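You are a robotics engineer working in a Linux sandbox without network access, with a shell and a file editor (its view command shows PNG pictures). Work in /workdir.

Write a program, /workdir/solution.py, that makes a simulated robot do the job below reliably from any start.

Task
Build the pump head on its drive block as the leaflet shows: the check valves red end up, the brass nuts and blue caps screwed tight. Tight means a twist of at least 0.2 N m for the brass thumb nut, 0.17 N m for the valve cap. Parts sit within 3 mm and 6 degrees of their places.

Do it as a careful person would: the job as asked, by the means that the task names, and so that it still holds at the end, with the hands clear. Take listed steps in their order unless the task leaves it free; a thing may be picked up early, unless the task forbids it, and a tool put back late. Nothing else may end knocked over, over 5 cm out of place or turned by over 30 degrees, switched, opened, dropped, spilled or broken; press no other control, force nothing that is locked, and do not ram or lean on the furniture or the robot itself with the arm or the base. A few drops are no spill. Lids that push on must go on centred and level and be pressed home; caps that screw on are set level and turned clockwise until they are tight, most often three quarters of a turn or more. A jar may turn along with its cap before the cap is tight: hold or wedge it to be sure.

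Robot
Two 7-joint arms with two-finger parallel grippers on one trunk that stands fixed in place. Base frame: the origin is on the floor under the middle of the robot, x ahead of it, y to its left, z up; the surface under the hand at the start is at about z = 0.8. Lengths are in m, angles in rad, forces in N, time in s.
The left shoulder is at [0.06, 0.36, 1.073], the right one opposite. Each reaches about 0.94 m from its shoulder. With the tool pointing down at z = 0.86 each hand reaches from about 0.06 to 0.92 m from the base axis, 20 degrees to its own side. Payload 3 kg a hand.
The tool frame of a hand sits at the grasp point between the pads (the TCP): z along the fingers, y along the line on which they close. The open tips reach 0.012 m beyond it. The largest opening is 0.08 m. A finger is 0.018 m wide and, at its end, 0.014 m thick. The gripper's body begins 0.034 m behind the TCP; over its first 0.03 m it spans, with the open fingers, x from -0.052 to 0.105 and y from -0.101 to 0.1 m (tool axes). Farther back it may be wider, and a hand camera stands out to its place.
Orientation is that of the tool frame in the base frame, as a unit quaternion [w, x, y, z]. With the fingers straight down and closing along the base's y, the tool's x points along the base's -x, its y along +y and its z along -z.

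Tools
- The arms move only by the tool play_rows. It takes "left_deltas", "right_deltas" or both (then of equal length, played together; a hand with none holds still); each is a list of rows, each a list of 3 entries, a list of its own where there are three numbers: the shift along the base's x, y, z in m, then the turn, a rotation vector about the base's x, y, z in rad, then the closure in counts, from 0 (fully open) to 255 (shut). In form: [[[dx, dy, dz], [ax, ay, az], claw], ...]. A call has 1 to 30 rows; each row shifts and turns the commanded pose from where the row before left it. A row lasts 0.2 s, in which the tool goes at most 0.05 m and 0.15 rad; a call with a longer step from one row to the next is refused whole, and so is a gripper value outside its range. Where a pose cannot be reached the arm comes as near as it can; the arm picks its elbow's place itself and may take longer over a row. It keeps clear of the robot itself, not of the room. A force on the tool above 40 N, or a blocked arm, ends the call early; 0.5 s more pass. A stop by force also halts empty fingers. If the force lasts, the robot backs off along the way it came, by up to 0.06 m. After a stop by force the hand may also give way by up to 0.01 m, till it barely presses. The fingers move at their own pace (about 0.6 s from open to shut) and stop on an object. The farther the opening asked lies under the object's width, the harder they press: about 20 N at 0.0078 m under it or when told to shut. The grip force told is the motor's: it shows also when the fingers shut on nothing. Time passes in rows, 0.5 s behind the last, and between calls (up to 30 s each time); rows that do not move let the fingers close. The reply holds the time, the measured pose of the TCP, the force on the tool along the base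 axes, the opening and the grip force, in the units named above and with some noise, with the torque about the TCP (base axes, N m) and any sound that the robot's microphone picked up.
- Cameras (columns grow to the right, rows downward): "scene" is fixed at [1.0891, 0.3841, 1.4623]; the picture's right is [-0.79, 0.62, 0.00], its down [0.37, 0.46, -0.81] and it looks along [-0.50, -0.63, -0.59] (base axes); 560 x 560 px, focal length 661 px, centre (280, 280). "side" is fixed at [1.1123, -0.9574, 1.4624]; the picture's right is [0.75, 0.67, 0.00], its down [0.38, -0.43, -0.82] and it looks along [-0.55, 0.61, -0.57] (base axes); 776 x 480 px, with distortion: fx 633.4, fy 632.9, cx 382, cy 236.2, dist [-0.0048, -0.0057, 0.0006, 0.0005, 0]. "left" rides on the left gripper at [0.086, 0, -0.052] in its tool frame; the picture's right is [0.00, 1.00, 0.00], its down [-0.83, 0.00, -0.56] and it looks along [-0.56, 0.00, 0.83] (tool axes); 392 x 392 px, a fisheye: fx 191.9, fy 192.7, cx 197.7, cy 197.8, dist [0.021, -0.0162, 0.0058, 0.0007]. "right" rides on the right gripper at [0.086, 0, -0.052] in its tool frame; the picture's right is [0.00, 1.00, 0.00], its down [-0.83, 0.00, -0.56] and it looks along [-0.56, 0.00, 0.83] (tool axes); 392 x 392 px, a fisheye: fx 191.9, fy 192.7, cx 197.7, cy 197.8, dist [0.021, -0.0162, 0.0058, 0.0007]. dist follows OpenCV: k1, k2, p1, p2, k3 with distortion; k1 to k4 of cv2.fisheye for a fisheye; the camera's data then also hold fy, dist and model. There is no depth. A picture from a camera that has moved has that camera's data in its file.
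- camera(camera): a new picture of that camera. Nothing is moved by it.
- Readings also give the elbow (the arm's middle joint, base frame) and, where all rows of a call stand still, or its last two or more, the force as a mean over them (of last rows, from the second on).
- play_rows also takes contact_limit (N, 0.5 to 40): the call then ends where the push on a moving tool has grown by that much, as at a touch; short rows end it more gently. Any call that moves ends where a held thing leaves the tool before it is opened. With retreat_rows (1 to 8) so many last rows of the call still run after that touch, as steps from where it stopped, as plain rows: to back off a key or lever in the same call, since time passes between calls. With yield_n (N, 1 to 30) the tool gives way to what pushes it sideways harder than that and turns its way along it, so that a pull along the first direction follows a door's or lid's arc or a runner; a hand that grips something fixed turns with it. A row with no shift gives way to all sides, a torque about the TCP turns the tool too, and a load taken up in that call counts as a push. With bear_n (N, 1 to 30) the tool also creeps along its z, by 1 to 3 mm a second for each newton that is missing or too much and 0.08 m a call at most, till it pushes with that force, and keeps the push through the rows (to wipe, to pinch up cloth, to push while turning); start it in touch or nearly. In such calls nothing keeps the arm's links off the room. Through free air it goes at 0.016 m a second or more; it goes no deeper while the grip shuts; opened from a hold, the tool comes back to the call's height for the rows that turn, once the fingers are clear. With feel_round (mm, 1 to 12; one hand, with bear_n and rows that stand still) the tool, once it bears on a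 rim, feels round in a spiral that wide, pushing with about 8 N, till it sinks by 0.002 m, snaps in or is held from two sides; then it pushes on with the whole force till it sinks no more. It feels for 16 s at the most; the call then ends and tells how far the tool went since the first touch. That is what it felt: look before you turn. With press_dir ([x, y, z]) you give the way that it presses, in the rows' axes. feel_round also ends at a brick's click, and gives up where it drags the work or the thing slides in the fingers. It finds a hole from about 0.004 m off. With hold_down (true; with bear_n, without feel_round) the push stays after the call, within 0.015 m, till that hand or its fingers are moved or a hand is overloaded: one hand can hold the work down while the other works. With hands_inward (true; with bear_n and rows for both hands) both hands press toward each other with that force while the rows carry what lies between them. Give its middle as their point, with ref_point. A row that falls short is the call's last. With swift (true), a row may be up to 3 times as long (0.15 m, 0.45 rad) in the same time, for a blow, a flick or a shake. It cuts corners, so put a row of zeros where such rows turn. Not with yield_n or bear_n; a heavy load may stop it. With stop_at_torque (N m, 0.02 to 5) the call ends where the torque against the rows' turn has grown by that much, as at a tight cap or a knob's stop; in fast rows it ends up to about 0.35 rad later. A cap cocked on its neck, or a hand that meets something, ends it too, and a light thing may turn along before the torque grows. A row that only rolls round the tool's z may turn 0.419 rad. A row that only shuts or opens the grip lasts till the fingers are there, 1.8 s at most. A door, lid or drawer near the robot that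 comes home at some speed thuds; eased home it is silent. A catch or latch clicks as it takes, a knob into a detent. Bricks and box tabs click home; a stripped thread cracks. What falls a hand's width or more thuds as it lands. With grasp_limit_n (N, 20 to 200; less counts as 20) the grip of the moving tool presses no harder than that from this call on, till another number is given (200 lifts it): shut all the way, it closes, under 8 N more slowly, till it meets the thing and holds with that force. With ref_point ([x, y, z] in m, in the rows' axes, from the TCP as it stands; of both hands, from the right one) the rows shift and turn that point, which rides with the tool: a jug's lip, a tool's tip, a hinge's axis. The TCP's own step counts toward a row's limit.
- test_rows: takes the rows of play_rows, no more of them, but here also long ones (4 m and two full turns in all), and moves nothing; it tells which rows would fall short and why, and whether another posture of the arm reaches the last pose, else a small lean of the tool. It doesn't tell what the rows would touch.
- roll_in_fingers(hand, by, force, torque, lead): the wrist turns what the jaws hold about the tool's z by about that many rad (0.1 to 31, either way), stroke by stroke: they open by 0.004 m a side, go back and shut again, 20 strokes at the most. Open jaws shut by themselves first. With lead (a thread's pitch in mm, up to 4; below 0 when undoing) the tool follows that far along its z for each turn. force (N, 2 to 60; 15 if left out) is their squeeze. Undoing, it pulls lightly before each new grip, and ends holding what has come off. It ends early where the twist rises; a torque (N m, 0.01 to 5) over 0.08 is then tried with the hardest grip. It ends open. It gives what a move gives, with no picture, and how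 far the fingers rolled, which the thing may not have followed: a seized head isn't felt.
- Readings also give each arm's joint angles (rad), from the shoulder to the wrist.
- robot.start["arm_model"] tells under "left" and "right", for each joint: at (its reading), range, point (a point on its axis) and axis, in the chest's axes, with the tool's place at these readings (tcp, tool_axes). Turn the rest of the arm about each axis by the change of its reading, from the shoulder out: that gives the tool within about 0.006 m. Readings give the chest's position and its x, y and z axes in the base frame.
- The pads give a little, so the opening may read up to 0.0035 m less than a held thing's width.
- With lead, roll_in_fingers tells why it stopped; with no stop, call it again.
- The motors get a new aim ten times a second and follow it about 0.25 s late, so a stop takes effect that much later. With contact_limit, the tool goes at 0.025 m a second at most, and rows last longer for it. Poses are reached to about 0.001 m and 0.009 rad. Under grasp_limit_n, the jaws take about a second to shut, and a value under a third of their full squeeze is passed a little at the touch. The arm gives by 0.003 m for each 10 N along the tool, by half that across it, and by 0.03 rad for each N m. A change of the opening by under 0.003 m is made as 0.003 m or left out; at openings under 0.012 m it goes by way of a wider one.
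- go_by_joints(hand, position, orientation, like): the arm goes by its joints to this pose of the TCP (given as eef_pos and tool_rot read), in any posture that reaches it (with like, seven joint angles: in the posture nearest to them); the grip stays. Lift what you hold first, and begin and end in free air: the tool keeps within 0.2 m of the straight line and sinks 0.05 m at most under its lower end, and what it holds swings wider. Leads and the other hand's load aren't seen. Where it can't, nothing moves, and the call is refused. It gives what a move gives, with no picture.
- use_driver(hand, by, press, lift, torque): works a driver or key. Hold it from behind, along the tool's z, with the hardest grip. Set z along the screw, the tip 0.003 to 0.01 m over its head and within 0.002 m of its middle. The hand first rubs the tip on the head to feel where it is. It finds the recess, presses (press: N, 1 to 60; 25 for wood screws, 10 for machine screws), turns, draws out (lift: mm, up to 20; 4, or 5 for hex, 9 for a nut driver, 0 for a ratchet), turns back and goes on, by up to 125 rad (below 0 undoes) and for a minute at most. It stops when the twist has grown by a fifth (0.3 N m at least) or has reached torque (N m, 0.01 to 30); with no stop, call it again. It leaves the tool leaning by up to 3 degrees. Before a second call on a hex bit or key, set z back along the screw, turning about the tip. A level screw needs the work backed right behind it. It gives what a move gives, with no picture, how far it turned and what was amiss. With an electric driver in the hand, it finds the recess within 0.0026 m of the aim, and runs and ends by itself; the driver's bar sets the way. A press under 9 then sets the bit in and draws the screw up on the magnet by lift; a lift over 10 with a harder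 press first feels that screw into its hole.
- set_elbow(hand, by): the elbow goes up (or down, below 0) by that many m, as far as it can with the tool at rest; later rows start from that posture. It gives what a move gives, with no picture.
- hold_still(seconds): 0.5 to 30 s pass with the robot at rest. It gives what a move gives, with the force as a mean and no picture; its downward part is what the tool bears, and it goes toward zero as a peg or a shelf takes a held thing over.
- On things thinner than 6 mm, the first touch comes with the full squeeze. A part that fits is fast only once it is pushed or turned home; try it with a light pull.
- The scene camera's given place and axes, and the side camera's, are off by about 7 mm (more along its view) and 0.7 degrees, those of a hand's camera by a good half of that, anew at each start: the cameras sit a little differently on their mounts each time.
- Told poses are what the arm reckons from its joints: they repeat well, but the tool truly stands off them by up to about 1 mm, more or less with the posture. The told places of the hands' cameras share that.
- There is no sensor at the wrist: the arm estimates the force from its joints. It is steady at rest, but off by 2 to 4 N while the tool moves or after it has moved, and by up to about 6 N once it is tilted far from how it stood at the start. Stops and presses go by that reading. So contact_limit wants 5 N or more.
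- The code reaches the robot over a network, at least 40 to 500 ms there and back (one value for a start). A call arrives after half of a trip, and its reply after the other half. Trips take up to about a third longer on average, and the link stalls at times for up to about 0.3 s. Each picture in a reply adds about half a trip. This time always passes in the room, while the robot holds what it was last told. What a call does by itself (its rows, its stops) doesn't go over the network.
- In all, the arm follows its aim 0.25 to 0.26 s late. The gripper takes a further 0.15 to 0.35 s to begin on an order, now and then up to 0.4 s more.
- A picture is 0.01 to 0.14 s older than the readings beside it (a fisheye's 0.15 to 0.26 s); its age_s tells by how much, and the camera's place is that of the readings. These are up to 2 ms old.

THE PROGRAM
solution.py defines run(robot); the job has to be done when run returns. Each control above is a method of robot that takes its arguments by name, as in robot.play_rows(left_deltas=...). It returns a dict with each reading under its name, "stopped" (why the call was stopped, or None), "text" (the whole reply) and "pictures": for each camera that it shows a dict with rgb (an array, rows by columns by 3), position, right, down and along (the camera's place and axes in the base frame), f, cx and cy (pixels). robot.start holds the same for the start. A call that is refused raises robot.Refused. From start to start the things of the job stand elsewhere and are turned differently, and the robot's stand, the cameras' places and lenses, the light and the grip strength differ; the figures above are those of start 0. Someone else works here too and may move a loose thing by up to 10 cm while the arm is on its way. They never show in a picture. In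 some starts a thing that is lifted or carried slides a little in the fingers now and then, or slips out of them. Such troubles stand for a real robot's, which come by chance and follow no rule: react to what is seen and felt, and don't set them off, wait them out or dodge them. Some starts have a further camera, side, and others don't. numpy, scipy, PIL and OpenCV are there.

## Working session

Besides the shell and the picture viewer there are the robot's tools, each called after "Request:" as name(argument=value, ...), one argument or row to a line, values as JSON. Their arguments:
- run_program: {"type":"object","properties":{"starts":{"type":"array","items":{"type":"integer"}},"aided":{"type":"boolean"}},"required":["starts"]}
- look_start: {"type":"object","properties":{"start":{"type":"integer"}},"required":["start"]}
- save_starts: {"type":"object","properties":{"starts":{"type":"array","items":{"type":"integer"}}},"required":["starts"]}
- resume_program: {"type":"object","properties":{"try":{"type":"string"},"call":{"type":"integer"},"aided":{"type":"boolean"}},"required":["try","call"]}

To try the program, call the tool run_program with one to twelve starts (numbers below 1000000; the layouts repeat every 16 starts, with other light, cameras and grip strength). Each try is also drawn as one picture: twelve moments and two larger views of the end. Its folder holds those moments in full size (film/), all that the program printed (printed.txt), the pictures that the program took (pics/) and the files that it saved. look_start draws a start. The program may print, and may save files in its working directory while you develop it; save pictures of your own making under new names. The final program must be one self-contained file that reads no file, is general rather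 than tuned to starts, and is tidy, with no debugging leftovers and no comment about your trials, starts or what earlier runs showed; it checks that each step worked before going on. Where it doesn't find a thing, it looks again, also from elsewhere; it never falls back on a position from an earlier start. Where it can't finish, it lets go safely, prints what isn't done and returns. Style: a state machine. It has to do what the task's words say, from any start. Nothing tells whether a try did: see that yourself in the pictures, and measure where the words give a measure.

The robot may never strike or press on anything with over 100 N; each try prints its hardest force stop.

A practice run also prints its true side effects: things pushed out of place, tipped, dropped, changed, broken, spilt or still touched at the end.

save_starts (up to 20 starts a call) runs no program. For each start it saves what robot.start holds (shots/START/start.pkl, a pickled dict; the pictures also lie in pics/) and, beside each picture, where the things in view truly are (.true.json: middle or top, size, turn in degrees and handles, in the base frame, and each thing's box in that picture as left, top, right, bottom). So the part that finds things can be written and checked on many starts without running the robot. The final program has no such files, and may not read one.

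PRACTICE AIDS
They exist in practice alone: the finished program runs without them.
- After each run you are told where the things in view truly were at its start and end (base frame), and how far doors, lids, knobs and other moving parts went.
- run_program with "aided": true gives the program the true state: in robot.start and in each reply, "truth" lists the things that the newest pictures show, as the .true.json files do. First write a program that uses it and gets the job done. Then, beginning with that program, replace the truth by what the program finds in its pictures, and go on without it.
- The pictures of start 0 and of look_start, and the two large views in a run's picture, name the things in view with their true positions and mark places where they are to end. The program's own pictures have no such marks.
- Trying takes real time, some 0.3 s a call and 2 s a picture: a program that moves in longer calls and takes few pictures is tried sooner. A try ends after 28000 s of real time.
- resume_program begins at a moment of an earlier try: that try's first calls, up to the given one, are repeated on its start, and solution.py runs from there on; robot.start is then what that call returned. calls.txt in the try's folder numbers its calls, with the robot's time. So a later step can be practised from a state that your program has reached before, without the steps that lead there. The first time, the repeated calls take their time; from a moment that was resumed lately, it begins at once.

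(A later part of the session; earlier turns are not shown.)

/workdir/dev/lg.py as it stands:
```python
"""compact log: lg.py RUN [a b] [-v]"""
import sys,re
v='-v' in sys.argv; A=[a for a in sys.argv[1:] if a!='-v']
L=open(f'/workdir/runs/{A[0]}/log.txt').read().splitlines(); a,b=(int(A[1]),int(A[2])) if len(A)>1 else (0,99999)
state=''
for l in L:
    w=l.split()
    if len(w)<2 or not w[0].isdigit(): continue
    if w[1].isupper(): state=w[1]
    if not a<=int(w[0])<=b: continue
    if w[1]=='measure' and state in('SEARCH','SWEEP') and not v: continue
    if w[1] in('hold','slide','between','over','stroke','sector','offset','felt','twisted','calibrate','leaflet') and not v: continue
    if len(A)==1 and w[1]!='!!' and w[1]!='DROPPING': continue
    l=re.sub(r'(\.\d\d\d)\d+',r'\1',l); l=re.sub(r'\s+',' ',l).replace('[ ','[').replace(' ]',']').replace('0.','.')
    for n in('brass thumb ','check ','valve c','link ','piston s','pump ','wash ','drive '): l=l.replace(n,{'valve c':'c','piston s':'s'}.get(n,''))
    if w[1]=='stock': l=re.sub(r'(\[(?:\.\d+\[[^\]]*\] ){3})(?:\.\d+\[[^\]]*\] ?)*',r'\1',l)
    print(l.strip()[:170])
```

Request:
run_program(
  starts=[168,169,170,171,172,173,174,175,176,177,178,179],
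)

```text
start 168: the program ran to its end; ended at 1757 s after 1453 calls; force stops 0; side effects: none; picture: runs/047_start168/film.png
truly, at the start (base frame, m): pump drive block middle [0.586, -0.167, 0.852], turned 53.0 degrees; wash plate middle [0.643, -0.487, 0.809], turned -42.0 degrees; pump head middle [0.816, -0.226, 0.821], turned 123.0 degrees; piston middle [0.588, 0.044, 0.839], turned 93.0 degrees; piston seal middle [0.592, -0.022, 0.804], turned 15.0 degrees; check valve middle [0.69, 0.146, 0.812], turned -27.0 degrees; piston middle [0.586, 0.089, 0.839], turned 93.0 degrees; piston seal middle [0.801, -0.102, 0.804], turned 163.0 degrees; check valve middle [0.459, 0.141, 0.812], turned 156.0 degrees; link capillary middle [0.67, 0.226, 0.823], turned -52.0 degrees; brass thumb nut middle [0.76, -0.039, 0.808], turned -146.0 degrees; valve cap middle [0.718, -0.103, 0.813], turned -85.0 degrees; brass thumb nut middle [0.84, -0.024, 0.808], turned -119.0 degrees; valve cap middle [0.782, 0.074, 0.813], turned 51.0 degrees; piston holder middle [0.584, 0.119, 0.81], turned 93.0 degrees; leaflet middle [0.365, -0.398, 0.933], turned 89.0 degrees
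truly, at the end (base frame, m): pump drive block middle [0.586, -0.167, 0.852], turned 53.0 degrees; wash plate middle [0.586, -0.167, 0.859], turned 52.0 degrees; pump head middle [0.586, -0.167, 0.889], turned 52.0 degrees; piston middle [0.571, -0.187, 0.859], turned 85.0 degrees; piston seal middle [0.571, -0.187, 0.872], turned 7.0 degrees; check valve middle [0.602, -0.147, 0.908], turned -50.0 degrees; piston middle [0.601, -0.147, 0.859], turned 67.0 degrees; piston seal middle [0.601, -0.148, 0.872], turned 170.0 degrees; check valve middle [0.571, -0.187, 0.908], turned 134.0 degrees; link capillary middle [0.586, -0.167, 0.945], turned 52.0 degrees; brass thumb nut middle [0.545, -0.221, 0.904], turned -177.0 degrees; valve cap middle [0.571, -0.187, 0.917], turned -103.0 degrees; brass thumb nut middle [0.627, -0.113, 0.904], turned -148.0 degrees; valve cap middle [0.602, -0.147, 0.917], turned 24.0 degrees; leaflet middle [0.365, -0.398, 0.933], turned 89.0 degrees
1248 done: all parts are seated, and the nuts and caps took their twist

start 169: the program ran to its end; ended at 2154 s after 1648 calls; force stops 0; side effects: none; picture: runs/047_start169/film.png
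truly, at the start (base frame, m): pump drive block middle [0.713, -0.225, 0.852], turned -116.0 degrees; wash plate middle [0.592, -0.464, 0.809], turned -97.0 degrees; pump head middle [0.66, -0.54, 0.821], turned 84.0 degrees; piston middle [0.606, -0.048, 0.839], turned 95.0 degrees; piston seal middle [0.538, -0.057, 0.804], turned 29.0 degrees; check valve middle [0.662, -0.401, 0.812], turned -114.0 degrees; piston middle [0.602, -0.003, 0.839], turned 95.0 degrees; piston seal middle [0.849, 0.141, 0.804], turned -74.0 degrees; check valve middle [0.874, 0.016, 0.812], turned -29.0 degrees; link capillary middle [0.694, 0.069, 0.823], turned -15.0 degrees; brass thumb nut middle [0.919, -0.185, 0.808], turned 53.0 degrees; valve cap middle [0.563, -0.101, 0.813], turned -13.0 degrees; brass thumb nut middle [0.562, -0.213, 0.808], turned -74.0 degrees; valve cap middle [0.519, -0.008, 0.813], turned -78.0 degrees; leaflet middle [0.428, -0.428, 0.933], turned 90.0 degrees; piston holder middle [0.6, 0.026, 0.81], turned 95.0 degrees
truly, at the end (base frame, m): pump drive block middle [0.712, -0.225, 0.852], turned -117.0 degrees; wash plate middle [0.712, -0.225, 0.859], turned -117.0 degrees; pump head middle [0.712, -0.225, 0.889], turned 63.0 degrees; piston middle [0.7, -0.247, 0.859], turned 118.0 degrees; piston seal middle [0.701, -0.247, 0.872], turned 18.0 degrees; check valve middle [0.701, -0.247, 0.908], turned -95.0 degrees; piston middle [0.723, -0.203, 0.859], turned 78.0 degrees; piston seal middle [0.723, -0.203, 0.872], turned -106.0 degrees; check valve middle [0.724, -0.203, 0.908], turned -70.0 degrees; link capillary middle [0.712, -0.225, 0.945], turned -117.0 degrees; brass thumb nut middle [0.743, -0.164, 0.904], turned 134.0 degrees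; valve cap middle [0.701, -0.247, 0.917], turned -48.0 degrees; brass thumb nut middle [0.681, -0.285, 0.904], turned -109.0 degrees; valve cap middle [0.724, -0.202, 0.917], turned -129.0 degrees; leaflet middle [0.427, -0.428, 0.933], turned 90.0 degrees
115 pick: the piston is not in the fingers
409 pick: the brass thumb nut has left the fingers
1153 the valve cap is not where it was
1406 done: all parts are seated, and the nuts and caps took their twist

start 170: the program ran to its end; ended at 2133 s after 1673 calls; force stops 0; side effects: none; picture: runs/047_start170/film.png
truly, at the start (base frame, m): pump drive block middle [0.688, -0.203, 0.852], turned 176.0 degrees; wash plate middle [0.795, -0.473, 0.809], turned -56.0 degrees; pump head middle [0.667, -0.465, 0.821], turned 71.0 degrees; piston middle [0.574, -0.071, 0.839], turned 98.0 degrees; piston seal middle [0.731, -0.008, 0.804], turned -143.0 degrees; check valve middle [0.473, -0.09, 0.812], turned 159.0 degrees; piston middle [0.568, -0.027, 0.839], turned 98.0 degrees; piston seal middle [0.529, -0.124, 0.804], turned -25.0 degrees; check valve middle [0.489, 0.029, 0.812], turned 10.0 degrees; link capillary middle [0.507, -0.17, 0.823], turned 11.0 degrees; brass thumb nut middle [0.574, -0.476, 0.808], turned 58.0 degrees; valve cap middle [0.865, -0.252, 0.813], turned 99.0 degrees; brass thumb nut middle [0.744, -0.083, 0.808], turned -174.0 degrees; valve cap middle [0.716, -0.325, 0.813], turned -119.0 degrees; leaflet middle [0.38, -0.423, 0.933], turned 93.0 degrees; piston holder middle [0.563, 0.003, 0.81], turned 98.0 degrees
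truly, at the end (base frame, m): pump drive block middle [0.686, -0.204, 0.852], turned 175.0 degrees; wash plate middle [0.686, -0.203, 0.859], turned 175.0 degrees; pump head middle [0.687, -0.204, 0.889], turned -5.0 degrees; piston middle [0.711, -0.206, 0.859], turned 84.0 degrees; piston seal middle [0.662, -0.201, 0.872], turned 178.0 degrees; check valve middle [0.712, -0.206, 0.908], turned 139.0 degrees; piston middle [0.662, -0.201, 0.859], turned 74.0 degrees; piston seal middle [0.711, -0.206, 0.872], turned -61.0 degrees; check valve middle [0.662, -0.202, 0.908], turned 81.0 degrees; link capillary middle [0.687, -0.204, 0.945], turned -6.0 degrees; brass thumb nut middle [0.619, -0.197, 0.904], turned 56.0 degrees; valve cap middle [0.662, -0.202, 0.917], turned 76.0 degrees; brass thumb nut middle [0.754, -0.21, 0.904], turned 170.0 degrees; valve cap middle [0.712, -0.207, 0.917], turned -133.0 degrees; leaflet middle [0.38, -0.423, 0.933], turned 93.0 degrees
282 pick: the pump head has left the fingers
921 carry: the check valve has left the fingers
1055 the valve cap has slid in the fingers
1445 done: all parts are seated, and the nuts and caps took their twist

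start 171: the program ran to its end; ended at 2143 s after 1606 calls; force stops 0; side effects: none; picture: runs/047_start171/film.png
truly, at the start (base frame, m): pump drive block middle [0.544, -0.11, 0.852], turned 4.0 degrees; wash plate middle [0.803, -0.198, 0.809], turned 156.0 degrees; pump head middle [0.834, -0.11, 0.821], turned -179.0 degrees; piston middle [0.62, 0.033, 0.839], turned 97.0 degrees; piston seal middle [0.684, 0.203, 0.804], turned 6.0 degrees; check valve middle [0.73, -0.102, 0.812], turned -147.0 degrees; piston middle [0.615, 0.078, 0.839], turned 97.0 degrees; piston seal middle [0.793, -0.04, 0.804], turned 47.0 degrees; check valve middle [0.741, 0.033, 0.812], turned 110.0 degrees; link capillary middle [0.877, -0.037, 0.823], turned -42.0 degrees; brass thumb nut middle [0.641, -0.228, 0.808], turned 105.0 degrees; valve cap middle [0.69, -0.113, 0.813], turned -33.0 degrees; brass thumb nut middle [0.67, -0.341, 0.808], turned 17.0 degrees; valve cap middle [0.482, 0.104, 0.813], turned -8.0 degrees; leaflet middle [0.421, -0.414, 0.933], turned 89.0 degrees; piston holder middle [0.611, 0.108, 0.81], turned 97.0 degrees
truly, at the end (base frame, m): pump drive block middle [0.543, -0.112, 0.852], turned 3.0 degrees; wash plate middle [0.543, -0.113, 0.859], turned -177.0 degrees; pump head middle [0.544, -0.112, 0.889], turned -177.0 degrees; piston middle [0.518, -0.113, 0.859], turned 81.0 degrees; piston seal middle [0.568, -0.111, 0.872], turned -21.0 degrees; check valve middle [0.519, -0.114, 0.908], turned -129.0 degrees; piston middle [0.568, -0.111, 0.859], turned 81.0 degrees; piston seal middle [0.518, -0.113, 0.872], turned -56.0 degrees; check valve middle [0.569, -0.111, 0.908], turned 22.0 degrees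; link capillary middle [0.544, -0.112, 0.945], turned 3.0 degrees; brass thumb nut middle [0.475, -0.115, 0.904], turned 93.0 degrees; valve cap middle [0.519, -0.114, 0.917], turned -12.0 degrees; brass thumb nut middle [0.611, -0.109, 0.904], turned 19.0 degrees; valve cap middle [0.569, -0.111, 0.917], turned -44.0 degrees; leaflet middle [0.421, -0.414, 0.933], turned 89.0 degrees
1416 done: all parts are seated, and the nuts and caps took their twist

start 172: the program ran to its end; ended at 2115 s after 1554 calls; force stops 0; side effects: none; picture: runs/047_start172/film.png
truly, at the start (base frame, m): pump drive block middle [0.677, -0.166, 0.852], turned -65.0 degrees; wash plate middle [0.884, -0.432, 0.809], turned 9.0 degrees; pump head middle [0.626, -0.497, 0.821], turned 15.0 degrees; piston middle [0.61, 0.005, 0.839], turned 90.0 degrees; piston seal middle [0.526, -0.092, 0.804], turned 8.0 degrees; check valve middle [0.805, -0.099, 0.812], turned 141.0 degrees; piston middle [0.61, 0.05, 0.839], turned 90.0 degrees; piston seal middle [0.758, 0.064, 0.804], turned -38.0 degrees; check valve middle [0.676, 0.112, 0.812], turned -161.0 degrees; link capillary middle [0.548, 0.056, 0.823], turned 167.0 degrees; brass thumb nut middle [0.734, -0.375, 0.808], turned 105.0 degrees; valve cap middle [0.934, -0.301, 0.813], turned 20.0 degrees; brass thumb nut middle [0.759, -0.316, 0.808], turned -28.0 degrees; valve cap middle [0.87, -0.129, 0.813], turned 119.0 degrees; leaflet middle [0.415, -0.415, 0.933], turned 91.0 degrees; piston holder middle [0.61, 0.08, 0.81], turned 90.0 degrees
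truly, at the end (base frame, m): pump drive block middle [0.676, -0.166, 0.852], turned -65.0 degrees; wash plate middle [0.676, -0.165, 0.859], turned 115.0 degrees; pump head middle [0.676, -0.165, 0.889], turned 115.0 degrees; piston middle [0.686, -0.189, 0.859], turned 70.0 degrees; piston seal middle [0.686, -0.188, 0.872], turned 4.0 degrees; check valve middle [0.687, -0.188, 0.908], turned 135.0 degrees; piston middle [0.665, -0.143, 0.859], turned 70.0 degrees; piston seal middle [0.666, -0.143, 0.872], turned -74.0 degrees; check valve middle [0.666, -0.143, 0.908], turned -166.0 degrees; link capillary middle [0.677, -0.165, 0.945], turned 115.0 degrees; brass thumb nut middle [0.648, -0.104, 0.904], turned 102.0 degrees; valve cap middle [0.666, -0.143, 0.917], turned 2.0 degrees; brass thumb nut middle [0.704, -0.228, 0.904], turned -79.0 degrees; valve cap middle [0.687, -0.188, 0.917], turned 134.0 degrees; leaflet middle [0.417, -0.416, 0.933], turned 91.0 degrees
1341 done: all parts are seated, and the nuts and caps took their twist

start 173: the program ran to its end; ended at 1870 s after 1564 calls; force stops 1, the hardest at 40 N; side effects: none; picture: runs/047_start173/film.png
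truly, at the start (base frame, m): pump drive block middle [0.601, -0.089, 0.852], turned 142.0 degrees; wash plate middle [0.705, -0.243, 0.809], turned 9.0 degrees; pump head middle [0.675, -0.368, 0.821], turned 90.0 degrees; piston middle [0.587, 0.089, 0.839], turned 94.0 degrees; piston seal middle [0.74, 0.267, 0.804], turned 23.0 degrees; check valve middle [0.534, 0.172, 0.812], turned 151.0 degrees; piston middle [0.584, 0.134, 0.839], turned 94.0 degrees; piston seal middle [0.499, 0.197, 0.804], turned 176.0 degrees; check valve middle [0.437, 0.163, 0.812], turned 50.0 degrees; link capillary middle [0.683, 0.256, 0.823], turned -51.0 degrees; brass thumb nut middle [0.505, -0.381, 0.808], turned 52.0 degrees; valve cap middle [0.791, -0.048, 0.813], turned 158.0 degrees; brass thumb nut middle [0.552, -0.33, 0.808], turned 2.0 degrees; valve cap middle [0.865, 0.169, 0.813], turned 152.0 degrees; leaflet middle [0.365, -0.315, 0.933], turned 90.0 degrees; piston holder middle [0.582, 0.164, 0.81], turned 94.0 degrees
truly, at the end (base frame, m): pump drive block middle [0.598, -0.091, 0.852], turned 142.0 degrees; wash plate middle [0.597, -0.091, 0.859], turned 142.0 degrees; pump head middle [0.597, -0.091, 0.889], turned 142.0 degrees; piston middle [0.617, -0.106, 0.859], turned 96.0 degrees; piston seal middle [0.578, -0.075, 0.872], turned 29.0 degrees; check valve middle [0.617, -0.106, 0.908], turned 173.0 degrees; piston middle [0.578, -0.075, 0.859], turned 85.0 degrees; piston seal middle [0.617, -0.106, 0.872], turned 166.0 degrees; check valve middle [0.578, -0.075, 0.908], turned 12.0 degrees; link capillary middle [0.597, -0.09, 0.945], turned -38.0 degrees; brass thumb nut middle [0.544, -0.048, 0.904], turned -71.0 degrees; valve cap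 middle [0.617, -0.106, 0.917], turned 118.0 degrees; brass thumb nut middle [0.651, -0.133, 0.904], turned -15.0 degrees; valve cap middle [0.578, -0.075, 0.917], turned 120.0 degrees; leaflet middle [0.365, -0.315, 0.933], turned 90.0 degrees
502 tighten: the right wrist did not get round (stopped in row 18 (right hand): the force on the tool passed its limit at 40 N (the readings are from after the stop); the commanded pose is now the measured one)
1065 pick: the valve cap is not between the fingers
1345 done: all parts are seated, and the nuts and caps took their twist

start 174: the program ran to its end; ended at 1852 s after 1054 calls; force stops 0; side effects: none; picture: runs/047_start174/film.png
truly, at the start (base frame, m): pump drive block middle [0.682, -0.243, 0.852], turned 105.0 degrees; wash plate middle [0.729, -0.471, 0.809], turned -50.0 degrees; pump head middle [0.623, -0.562, 0.821], turned -83.0 degrees; piston middle [0.61, -0.045, 0.839], turned 90.0 degrees; piston seal middle [0.53, -0.012, 0.804], turned -46.0 degrees; check valve middle [0.864, -0.117, 0.812], turned -82.0 degrees; piston middle [0.61, 0.0, 0.839], turned 90.0 degrees; piston seal middle [0.428, -0.016, 0.804], turned 123.0 degrees; check valve middle [0.719, 0.139, 0.812], turned 125.0 degrees; link capillary middle [0.665, 0.003, 0.823], turned -96.0 degrees; brass thumb nut middle [0.827, -0.304, 0.808], turned 122.0 degrees; valve cap middle [0.821, -0.076, 0.813], turned 82.0 degrees; brass thumb nut middle [0.547, -0.381, 0.808], turned 177.0 degrees; valve cap middle [0.831, -0.256, 0.813], turned 22.0 degrees; leaflet middle [0.416, -0.405, 0.933], turned 90.0 degrees; piston holder middle [0.61, 0.03, 0.81], turned 90.0 degrees
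truly, at the end (base frame, m): pump drive block middle [0.682, -0.243, 0.852], turned 105.0 degrees; wash plate middle [0.729, -0.471, 0.809], turned -50.0 degrees; pump head middle [0.623, -0.562, 0.821], turned -83.0 degrees; piston middle [0.61, -0.045, 0.839], turned 90.0 degrees; piston seal middle [0.53, -0.012, 0.804], turned -46.0 degrees; check valve middle [0.864, -0.117, 0.812], turned -82.0 degrees; piston middle [0.61, 0.0, 0.839], turned 90.0 degrees; piston seal middle [0.428, -0.016, 0.804], turned 123.0 degrees; check valve middle [0.719, 0.139, 0.812], turned 125.0 degrees; link capillary middle [0.665, 0.003, 0.823], turned -96.0 degrees; brass thumb nut middle [0.827, -0.304, 0.808], turned 122.0 degrees; valve cap middle [0.821, -0.076, 0.813], turned 82.0 degrees; brass thumb nut middle [0.547, -0.381, 0.808], turned 177.0 degrees; valve cap middle [0.831, -0.256, 0.813], turned 22.0 degrees; leaflet middle [0.416, -0.405, 0.933], turned 90.0 degrees
221 no piston is known
262 no piston is known
638 the piston is not where it was
649 no piston is known
733 not done: a piston is not fitted; a piston is not fitted; a wash plate is not fitted; a piston seal is not fitted; a piston seal is not fitted; a pump head is not fitted; a brass thumb nut is not fitted; a brass thumb nut is not fitted; a check valve is not fitted; a check valve is not fitted; a valve cap is not fitted; a valve cap is not fitted; a link capillary is not fitted

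start 175: the program ran to its end; ended at 2780 s after 1734 calls; force stops 1, the hardest at 42 N; side effects: none; picture: runs/047_start175/film.png
truly, at the start (base frame, m): pump drive block middle [0.791, -0.375, 0.852], turned -26.0 degrees; wash plate middle [0.611, -0.592, 0.809], turned 107.0 degrees; pump head middle [0.616, -0.284, 0.821], turned -94.0 degrees; piston middle [0.543, -0.049, 0.839], turned 61.0 degrees; piston seal middle [0.488, -0.221, 0.804], turned -126.0 degrees; check valve middle [0.736, -0.12, 0.818], turned 70.0 degrees; piston middle [0.565, -0.009, 0.839], turned 61.0 degrees; piston seal middle [0.798, 0.081, 0.804], turned -70.0 degrees; check valve middle [0.736, 0.103, 0.812], turned 117.0 degrees; link capillary middle [0.546, -0.11, 0.823], turned 156.0 degrees; brass thumb nut middle [0.9, -0.525, 0.808], turned 27.0 degrees; valve cap middle [0.88, -0.179, 0.813], turned 2.0 degrees; brass thumb nut middle [0.79, -0.226, 0.808], turned -12.0 degrees; valve cap middle [0.918, -0.064, 0.813], turned -107.0 degrees; leaflet middle [0.425, -0.481, 0.933], turned 91.0 degrees; piston holder middle [0.579, 0.017, 0.81], turned 61.0 degrees
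truly, at the end (base frame, m): pump drive block middle [0.79, -0.376, 0.852], turned -27.0 degrees; wash plate middle [0.79, -0.376, 0.859], turned -28.0 degrees; pump head middle [0.79, -0.376, 0.889], turned 153.0 degrees; piston middle [0.812, -0.387, 0.859], turned 18.0 degrees; piston seal middle [0.812, -0.387, 0.872], turned -166.0 degrees; check valve middle [0.812, -0.387, 0.908], turned 49.0 degrees; piston middle [0.768, -0.364, 0.859], turned -94.0 degrees; piston seal middle [0.768, -0.364, 0.872], turned -113.0 degrees; check valve middle [0.767, -0.364, 0.908], turned 90.0 degrees; link capillary middle [0.789, -0.376, 0.945], turned 153.0 degrees; brass thumb nut middle [0.73, -0.345, 0.904], turned 16.0 degrees; valve cap middle [0.812, -0.387, 0.917], turned -35.0 degrees; brass thumb nut middle [0.85, -0.407, 0.904], turned -62.0 degrees; valve cap middle [0.768, -0.364, 0.917], turned -178.0 degrees; leaflet middle [0.423, -0.48, 0.933], turned 91.0 degrees
152 pick: the piston is not in the fingers
174 carry: the piston has left the fingers
208 the piston is not where it was
894 tighten: the right wrist did not get round (stopped in row 18 (right hand): the force on the tool passed its limit at 42 N (the readings are from after the stop); the commanded pose is now the measured one)
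1477 done: all parts are seated, and the nuts and caps took their twist

start 176: the program ran to its end; ended at 1830 s after 1432 calls; force stops 0; side effects: none; picture: runs/047_start176/film.png
truly, at the start (base frame, m): pump drive block middle [0.619, -0.279, 0.852], turned 94.0 degrees; wash plate middle [0.785, -0.439, 0.809], turned -46.0 degrees; pump head middle [0.604, -0.436, 0.821], turned 10.0 degrees; piston middle [0.595, -0.059, 0.839], turned 89.0 degrees; piston seal middle [0.702, 0.065, 0.804], turned -74.0 degrees; check valve middle [0.745, -0.029, 0.812], turned -171.0 degrees; piston middle [0.595, -0.014, 0.839], turned 89.0 degrees; piston seal middle [0.447, -0.086, 0.804], turned -173.0 degrees; check valve middle [0.464, 0.067, 0.812], turned -112.0 degrees; link capillary middle [0.48, -0.117, 0.823], turned -107.0 degrees; brass thumb nut middle [0.68, -0.011, 0.808], turned -44.0 degrees; valve cap middle [0.731, -0.246, 0.813], turned -17.0 degrees; brass thumb nut middle [0.52, -0.225, 0.808], turned -12.0 degrees; valve cap middle [0.803, -0.079, 0.813], turned -148.0 degrees; piston holder middle [0.596, 0.016, 0.81], turned 89.0 degrees; check valve holder middle [0.65, -0.09, 0.807], turned 90.0 degrees
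truly, at the end (base frame, m): pump drive block middle [0.618, -0.279, 0.852], turned 93.0 degrees; wash plate middle [0.618, -0.279, 0.859], turned 93.0 degrees; pump head middle [0.618, -0.279, 0.889], turned 94.0 degrees; piston middle [0.619, -0.304, 0.859], turned 61.0 degrees; piston seal middle [0.616, -0.254, 0.872], turned -146.0 degrees; check valve middle [0.619, -0.304, 0.908], turned 163.0 degrees; piston middle [0.616, -0.254, 0.859], turned 58.0 degrees; piston seal middle [0.619, -0.304, 0.872], turned 116.0 degrees; check valve middle [0.616, -0.254, 0.908], turned -153.0 degrees; link capillary middle [0.618, -0.279, 0.945], turned 94.0 degrees; brass thumb nut middle [0.614, -0.211, 0.904], turned -95.0 degrees; valve cap middle [0.619, -0.304, 0.917], turned -36.0 degrees; brass thumb nut middle [0.622, -0.347, 0.904], turned 6.0 degrees; valve cap middle [0.616, -0.254, 0.917], turned 179.0 degrees; leaflet middle [0.395, -0.581, 0.933], turned 86.0 degrees
250 carry: the piston seal has left the fingers
1234 done: all parts are seated, and the nuts and caps took their twist

start 177: the program ran to its end; ended at 2492 s after 1781 calls; force stops 0; side effects: none; picture: runs/047_start177/film.png
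truly, at the start (base frame, m): pump drive block middle [0.665, -0.298, 0.852], turned -67.0 degrees; wash plate middle [0.819, -0.367, 0.809], turned 91.0 degrees; pump head middle [0.612, -0.525, 0.821], turned 67.0 degrees; piston middle [0.535, -0.092, 0.839], turned 124.0 degrees; piston seal middle [0.899, 0.037, 0.804], turned 69.0 degrees; check valve middle [0.827, -0.142, 0.812], turned 143.0 degrees; piston middle [0.51, -0.054, 0.839], turned 124.0 degrees; piston seal middle [0.927, -0.228, 0.804], turned 151.0 degrees; check valve middle [0.547, 0.198, 0.812], turned 43.0 degrees; link capillary middle [0.673, 0.132, 0.823], turned -164.0 degrees; brass thumb nut middle [0.727, -0.111, 0.808], turned 102.0 degrees; valve cap middle [0.902, 0.141, 0.813], turned -106.0 degrees; brass thumb nut middle [0.61, -0.035, 0.808], turned 127.0 degrees; valve cap middle [0.835, -0.22, 0.813], turned 128.0 degrees; leaflet middle [0.434, -0.412, 0.933], turned 89.0 degrees; check valve holder middle [0.7, 0.01, 0.807], turned 90.0 degrees
truly, at the end (base frame, m): pump drive block middle [0.664, -0.298, 0.852], turned -68.0 degrees; wash plate middle [0.664, -0.298, 0.859], turned 112.0 degrees; pump head middle [0.664, -0.298, 0.889], turned 112.0 degrees; piston middle [0.673, -0.321, 0.859], turned 97.0 degrees; piston seal middle [0.673, -0.321, 0.872], turned 56.0 degrees; check valve middle [0.674, -0.321, 0.908], turned 135.0 degrees; piston middle [0.654, -0.275, 0.859], turned 97.0 degrees; piston seal middle [0.654, -0.275, 0.872], turned -173.0 degrees; check valve middle [0.654, -0.275, 0.908], turned 6.0 degrees; link capillary middle [0.664, -0.298, 0.945], turned 112.0 degrees; brass thumb nut middle [0.689, -0.361, 0.904], turned 63.0 degrees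; valve cap middle [0.654, -0.275, 0.917], turned -137.0 degrees; brass thumb nut middle [0.638, -0.235, 0.904], turned 76.0 degrees; valve cap middle [0.673, -0.321, 0.917], turned 105.0 degrees; leaflet middle [0.434, -0.411, 0.933], turned 89.0 degrees
229 set_down: the piston seal has left the fingers
627 pick: the brass thumb nut has left the fingers
1258 carry: the link capillary has left the fingers
1322 set_down: the link capillary has left the fingers
1365 set_down: the link capillary has left the fingers
1498 done: all parts are seated, and the nuts and caps took their twist

start 178: the program ran to its end; ended at 2526 s after 1516 calls; force stops 0; side effects: none; picture: runs/047_start178/film.png
truly, at the start (base frame, m): pump drive block middle [0.662, -0.306, 0.852], turned 89.0 degrees; wash plate middle [0.944, -0.438, 0.809], turned 89.0 degrees; pump head middle [0.614, -0.616, 0.821], turned -66.0 degrees; piston middle [0.552, -0.127, 0.839], turned 97.0 degrees; piston seal middle [0.575, -0.273, 0.804], turned 159.0 degrees; check valve middle [0.79, -0.197, 0.812], turned -168.0 degrees; piston middle [0.546, -0.083, 0.839], turned 97.0 degrees; piston seal middle [0.751, -0.029, 0.804], turned 46.0 degrees; check valve middle [0.613, 0.044, 0.812], turned 151.0 degrees; link capillary middle [0.599, 0.134, 0.823], turned 13.0 degrees; brass thumb nut middle [0.767, -0.368, 0.808], turned 124.0 degrees; valve cap middle [0.816, -0.131, 0.813], turned -144.0 degrees; brass thumb nut middle [0.582, -0.451, 0.808], turned 131.0 degrees; valve cap middle [0.78, -0.444, 0.813], turned -106.0 degrees; leaflet middle [0.421, -0.482, 0.933], turned 89.0 degrees; piston holder middle [0.542, -0.053, 0.81], turned 97.0 degrees
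truly, at the end (base frame, m): pump drive block middle [0.661, -0.306, 0.852], turned 89.0 degrees; wash plate middle [0.661, -0.306, 0.859], turned 89.0 degrees; pump head middle [0.662, -0.306, 0.889], turned 89.0 degrees; piston middle [0.661, -0.331, 0.859], turned 75.0 degrees; piston seal middle [0.661, -0.331, 0.872], turned -173.0 degrees; check valve middle [0.79, -0.197, 0.812], turned -168.0 degrees; piston middle [0.662, -0.281, 0.859], turned 55.0 degrees; piston seal middle [0.662, -0.281, 0.872], turned 11.0 degrees; check valve middle [0.613, 0.044, 0.812], turned 151.0 degrees; link capillary middle [0.599, 0.134, 0.823], turned 13.0 degrees; brass thumb nut middle [0.66, -0.374, 0.904], turned 112.0 degrees; valve cap middle [0.816, -0.131, 0.813], turned -144.0 degrees; brass thumb nut middle [0.557, -0.736, 0.808], turned 174.0 degrees; valve cap middle [0.78, -0.444, 0.813], turned -106.0 degrees; leaflet middle [0.419, -0.482, 0.933], turned 89.0 degrees
590 carry: the brass thumb nut has left the fingers
602 no brass thumb nut is known
647 drag: the brass thumb nut cannot be drawn into the open
658 no brass thumb nut is known
704 no brass thumb nut is known
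759 the brass thumb nut is not where it was
788 the brass thumb nut is not where it was
816 the brass thumb nut is not where it was
846 the brass thumb nut is not where it was
874 the brass thumb nut is not where it was
903 the brass thumb nut is not where it was
932 the brass thumb nut is not where it was
962 the brass thumb nut is not where it was
991 the brass thumb nut is not where it was
1020 the brass thumb nut is not where it was
1048 the brass thumb nut is not where it was
1076 the brass thumb nut is not where it was
1104 the brass thumb nut is not where it was
1132 the brass thumb nut is not where it was
1161 not done: a brass thumb nut is not fitted; a check valve is not fitted; a check valve is not fitted; a valve cap is not fitted; a valve cap is not fitted; a link capillary is not fitted

start 179: the program ran to its end; ended at 1943 s after 1532 calls; force stops 0; side effects: none; picture: runs/047_start179/film.png
truly, at the start (base frame, m): pump drive block middle [0.653, -0.193, 0.852], turned 108.0 degrees; wash plate middle [0.933, -0.281, 0.809], turned 15.0 degrees; pump head middle [0.628, -0.478, 0.821], turned 53.0 degrees; piston middle [0.574, -0.013, 0.839], turned 81.0 degrees; piston seal middle [0.726, 0.185, 0.804], turned 38.0 degrees; check valve middle [0.788, -0.029, 0.812], turned 64.0 degrees; piston middle [0.581, 0.032, 0.839], turned 81.0 degrees; piston seal middle [0.886, -0.021, 0.804], turned 0.0 degrees; check valve middle [0.847, 0.064, 0.812], turned -137.0 degrees; link capillary middle [0.672, 0.141, 0.823], turned 5.0 degrees; brass thumb nut middle [0.862, -0.19, 0.808], turned -14.0 degrees; valve cap middle [0.777, -0.104, 0.813], turned -104.0 degrees; brass thumb nut middle [0.477, -0.126, 0.808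], turned -159.0 degrees; valve cap middle [0.796, -0.263, 0.813], turned 73.0 degrees; leaflet middle [0.428, -0.369, 0.933], turned 90.0 degrees; piston holder middle [0.586, 0.061, 0.81], turned 81.0 degrees
truly, at the end (base frame, m): pump drive block middle [0.652, -0.193, 0.852], turned 107.0 degrees; wash plate middle [0.652, -0.193, 0.859], turned 107.0 degrees; pump head middle [0.652, -0.193, 0.889], turned 107.0 degrees; piston middle [0.659, -0.217, 0.859], turned 62.0 degrees; piston seal middle [0.645, -0.17, 0.872], turned 12.0 degrees; check valve middle [0.659, -0.217, 0.908], turned 52.0 degrees; piston middle [0.644, -0.17, 0.859], turned 62.0 degrees; piston seal middle [0.659, -0.217, 0.872], turned -122.0 degrees; check valve middle [0.644, -0.17, 0.908], turned -149.0 degrees; link capillary middle [0.652, -0.193, 0.945], turned -72.0 degrees; brass thumb nut middle [0.632, -0.128, 0.904], turned -41.0 degrees; valve cap middle [0.659, -0.217, 0.917], turned -126.0 degrees; brass thumb nut middle [0.672, -0.258, 0.904], turned 157.0 degrees; valve cap middle [0.644, -0.169, 0.917], turned 51.0 degrees; leaflet middle [0.428, -0.368, 0.933], turned 90.0 degrees
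1316 done: all parts are seated, and the nuts and caps took their twist
```

```bash
cd /workdir && python dev/lg.py 047_start174 0 735 -v | grep -v "measure" | head -70
```

```text
0 SURVEY t0
21 calibrate .217 block@[.620 -.259 .8]/106.6 [#0 #1 #2 #3 #4 #5] [[13.4 -2.2 -1.7 -18. -9.3 42.6] [2.6 -9.5 -5.8 -16.2 3.1 -26.7]]
21 calibrate .217 block@[.620 -.259 .8]/106.6 [#0 #1 #2 #3 #4 #5] [[13.4 -2.2 -1.7 -18. -9.3 42.6] [2.6 -9.5 -5.8 -16.2 3.1 -26.7]]
21 calibrate .166 block@[.459 -.295 .8]/9.3 [#0 #1 #2 #3 #4 #5] [[2.9 -.2 -5. -25.5 2.7 -7.2] [-1.3 -9.7 -6. -31.3 -1.2 -8.2]]
21 calibrate .166 block@[.459 -.295 .8]/9.3 [#0 #1 #2 #3 #4 #5] [[2.9 -.2 -5. -25.5 2.7 -7.2] [-1.3 -9.7 -6. -31.3 -1.2 -8.2]]
21 calibrate .582 block@[.681 -.244 .8]/105.4 [#0 #1 #2 #3 #4 #5] [[.7 6.9 9.5 -4.6 1. .2] [.9 2.9 -7.9 .5 .4 -4.4]]
21 calibrate .582 block@[.681 -.244 .8]/105.4 [#0 #1 #2 #3 #4 #5] [[.7 6.9 9.5 -4.6 1. .2] [.9 2.9 -7.9 .5 .4 -4.4]]
21 leaflet [.57[.417 -.405] .39[.307 -.596] .20[1.005 -.599] .15[.994 -.515] .15[.324 -.396]]
21 CALIBRATE t40
35 calibrate .634 block@[.682 -.243 .8]/105.3 [#8 #9 #10 #11 #12 #13] [[-1. 2.5 -7.5 2. 6.1 -2.7]]
35 calibrate .634 block@[.682 -.243 .8]/105.3 [#8 #9 #10 #11 #12 #13] [[-1. 2.5 -7.5 2. 6.1 -2.7]]
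55 calibrate .656 block@[.681 -.243 .8]/105.2 [#14 #15 #16 #17 #18 #19] [[-.1 5.2 9.8 -8.9 2.1 .2]]
55 calibrate .656 block@[.681 -.243 .8]/105.2 [#14 #15 #16 #17 #18 #19] [[-.1 5.2 9.8 -8.9 2.1 .2]]
55 SWEEP t120
95 stock piston holder [.70[.61 .029] .45[.734 -.472] .36[.625 -.584]]
95 stock valve holder [.68[.719 -.036] .46[.756 -.503] .45[.703 -.441]]
95 stock plate [.29[.729 -.471] .21[.3 -.173] .20[.307 -.223]]
95 stock head [.58[.623 -.562] .37[.629 -.609] .34[.617 -.512]]
95 stock cap [.69[.821 -.077] .64[.831 -.256] .00[.549 -.38] ]
95 stock nut [.56[.827 -.304] .55[.547 -.382] .16[.69 -.417] ]
95 stock capillary [.54[.665 .002] .21[.374 -.27] .20[.344 -.246]]
95 stock seal [.53[.53 -.012] .52[.428 -.016] .18[.865 -.119]]
95 stock valve [.70[.864 -.117] .67[.719 .139] .01[.77 -.523] ]
95 stock piston [.50[.61 -.] .44[.61 -.045] .25[1.056 -.672] ]
95 SWEEP t191
134 stock plate [.28[.298 -.249] .24[1.086 -.512] .00[.729 -.471]]
134 stock piston [.40[.61 -.046] .35[.731 -.263] .33[.719 -.217] ]
134 SWEEP t282
170 stock plate [.25[.301 -.205] .20[.3 -.085] .00[.73 -.471]]
170 stock piston [.54[.61 -.045] .47[.61 -.] .32[.717 -.212] ]
170 EXAMINE t375 piston@[.609 -.045 .806]/9.0
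180 stock plate []
180 stock piston [.27[.61 -.046] .25[.673 .001] .23[.635 -.036] ]
180 SWEEP t425 piston@[.609 -.045 .806]/9.0
221 stock plate [.27[.311 -.148] .23[.306 -.11] .00[.729 -.471]]
221 stock piston [.38[.61 -.] .34[.635 .008] .33[.61 -.046] ]
221 !! no piston is known
221 SWEEP t502 piston@[.609 -.045 .806]/9.0
262 stock plate [.34[.299 -.141] .28[1.089 -.465] .00[.729 -.471]]
262 stock seal [.38[.53 -.012] .30[.53 -.01] .30[.53 -.01] ]
262 stock piston [.35[.61 .] .32[.73 -.257] .31[.663 -.003] ]
262 !! no piston is known
262 SWEEP t604 piston@[.609 -.045 .806]/9.0
295 stock plate [.29[.295 -.231] .28[.295 -.178] .00[.729 -.471]]
295 stock piston [.42[.61 -.045] .33[.721 -.21] .31[.61 -.] ]
295 EXAMINE t689 piston@[.714 -.177 .821]/1.7
308 stock plate [.00[.744 -.205]]
308 stock piston [.60[.611 -.002] .32[.728 -.25] .31[.731 -.262] ]
308 EXAMINE t751 piston@[.609 -.045 .806]/89.9
318 stock plate []
318 stock piston [.32[.61 -.046] .24[.672 .001] .24[.67 -.012] ]
318 SWEEP t777 piston@[.609 -.045 .806]/89.9
353 stock plate [.34[.303 .192] .28[.302 -.077] .00[.729 -.472]]
353 stock piston [.35[.664 .] .34[.61 -.046] .33[.668 .024] ]
353 EXAMINE t839 piston@[.661 -.024 .817]/175.1
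363 stock plate []
363 stock piston [.66[.61 -.045] .24[.704 -.036] .24[.626 -.031] ]
363 EXAMINE t892 piston@[.610 -.045 .806]/89.9
373 stock plate []
373 stock piston [.31[.61 -.045] .25[.672 .003] .24[.637 .012] ]
373 SWEEP t920 piston@[.610 -.045 .806]/89.9
422 stock plate [.28[.304 -.177] .21[.309 -.149] .00[.729 -.472]]
422 stock piston [.37[.61 -.] .37[.61 -.045] .32[.727 -.25] ]
422 EXAMINE t1020 piston@[.610 -.045 .806]/9.0
434 stock plate []
434 stock piston [.34[.61 -.046] .26[.673 -.019] .24[.668 -.005] ]
434 EXAMINE t1073 piston@[.609 -.000 .806]/9.1
445 stock plate [.11[.573 -.007]]
445 stock piston [.26[.672 .015] .25[.669 .017] .25[.668 .017] ]
445 SWEEP t1100 piston@[.609 -.000 .806]/9.1
```

```bash
cd /workdir && python dev/lg.py 047_start178 575 830 | head -70
```

```text
580 measure nut [.2 .7 -.1] merit .78 [#142 #143 #144]
580 PICK t988 nut@[.581 -.450 .8]/-.0
590 CARRY t1002 nut@[.581 -.450 .824]/.0
590 !! carry: the nut has left the fingers
590 RECOVER t1004 nut@[.581 -.449 .949]/.0
591 SEARCH t1006 nut@[.581 -.449 .949]/.0
602 stock nut [.21[.638 -.264] .19[.638 -.256] .18[.694 -.354] ]
602 !! no nut is known
602 SWEEP t1022 nut@[.581 -.449 .949]/.0
636 stock nut [.49[.556 -.735] .43[.558 -.732] .39[.559 -.733] ]
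636 EXAMINE t1100 nut@[.556 -.735 .817]/-.0
647 stock nut [.66[.556 -.735] .65[.556 -.734] .50[.558 -.735] ]
647 PLAN t1154 nut@[.556 -.735 .817]/.1
647 DRAG t1154 nut@[.556 -.735 .817]/.1
647 !! drag: the nut cannot be drawn into the open
647 RECOVER t1154 nut@[.556 -.735 .817]/.1
648 SEARCH t1186 nut@[.556 -.735 .817]/.1
658 stock nut [.33[.556 -.735] .33[.557 -.736] .33[.555 -.731] ]
658 !! no nut is known
658 SWEEP t1198 nut@[.556 -.735 .817]/.1
704 stock nut [.33[.557 -.733] .33[.556 -.735] .33[.558 -.729] ]
704 !! no nut is known
704 SWEEP t1300 nut@[.556 -.735 .817]/.1
742 stock nut [.33[.556 -.735] .33[.557 -.732] .33[.558 -.732] ]
742 EXAMINE t1400 nut@[.556 -.735 .817]/.0
753 stock nut [.33[.556 -.734] .33[.556 -.735] .33[.556 -.729] ]
753 PLAN t1455 nut@[.556 -.733 .8]/-.0
753 APPROACH t1455 nut@[.556 -.733 .8]/-.0 right [.556 -.73 .821 1.571 -.58 .] spot (array([.56, -.6 , .8]), .0, array([.56, -.6 , .82, 1.57, -.58, .]))
759 measure nut [.3 -.1 -.7] merit .30 [#213 #214]
759 !! the nut is not where it was
759 SEARCH t1477 nut@[.556 -.733 .8]/-.0
771 stock nut [.33[.556 -.735] .33[.558 -.732] .33[.558 -.734] ]
771 EXAMINE t1498 nut@[.556 -.735 .817]/-.0
782 stock nut [.33[.556 -.734] .33[.556 -.735] .33[.556 -.729] ]
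782 PLAN t1528 nut@[.556 -.733 .8]/-.0
782 APPROACH t1528 nut@[.556 -.733 .8]/-.0 right [.556 -.73 .821 1.571 -.58 .] spot (array([.56, -.6 , .8]), .0, array([.56, -.6 , .82, 1.57, -.58, .]))
788 measure nut [.6 1.2 -2.8] merit .40 [#224 #225]
788 !! the nut is not where it was
788 SEARCH t1548 nut@[.556 -.733 .8]/-.0
800 stock nut [.33[.556 -.735] .33[.557 -.734] .33[.557 -.733] ]
800 EXAMINE t1570 nut@[.556 -.735 .817]/-.0
810 stock nut [.33[.556 -.734] .33[.556 -.735] .33[.557 -.73] ]
810 PLAN t1600 nut@[.556 -.733 .8]/.0
810 APPROACH t1600 nut@[.556 -.733 .8]/.0 right [.556 -.73 .821 1.571 -.58 .] spot (array([.56, -.6 , .8]), .0, array([.56, -.6 , .82, 1.57, -.58, .]))
816 measure nut [.1 3.6 -1.1] merit .33 [#235 #236]
816 !! the nut is not where it was
816 SEARCH t1621 nut@[.556 -.733 .8]/.0
828 stock nut [.33[.556 -.735] .33[.555 -.732] .33[.556 -.732] ]
828 EXAMINE t1643 nut@[.556 -.735 .817]/.0
```

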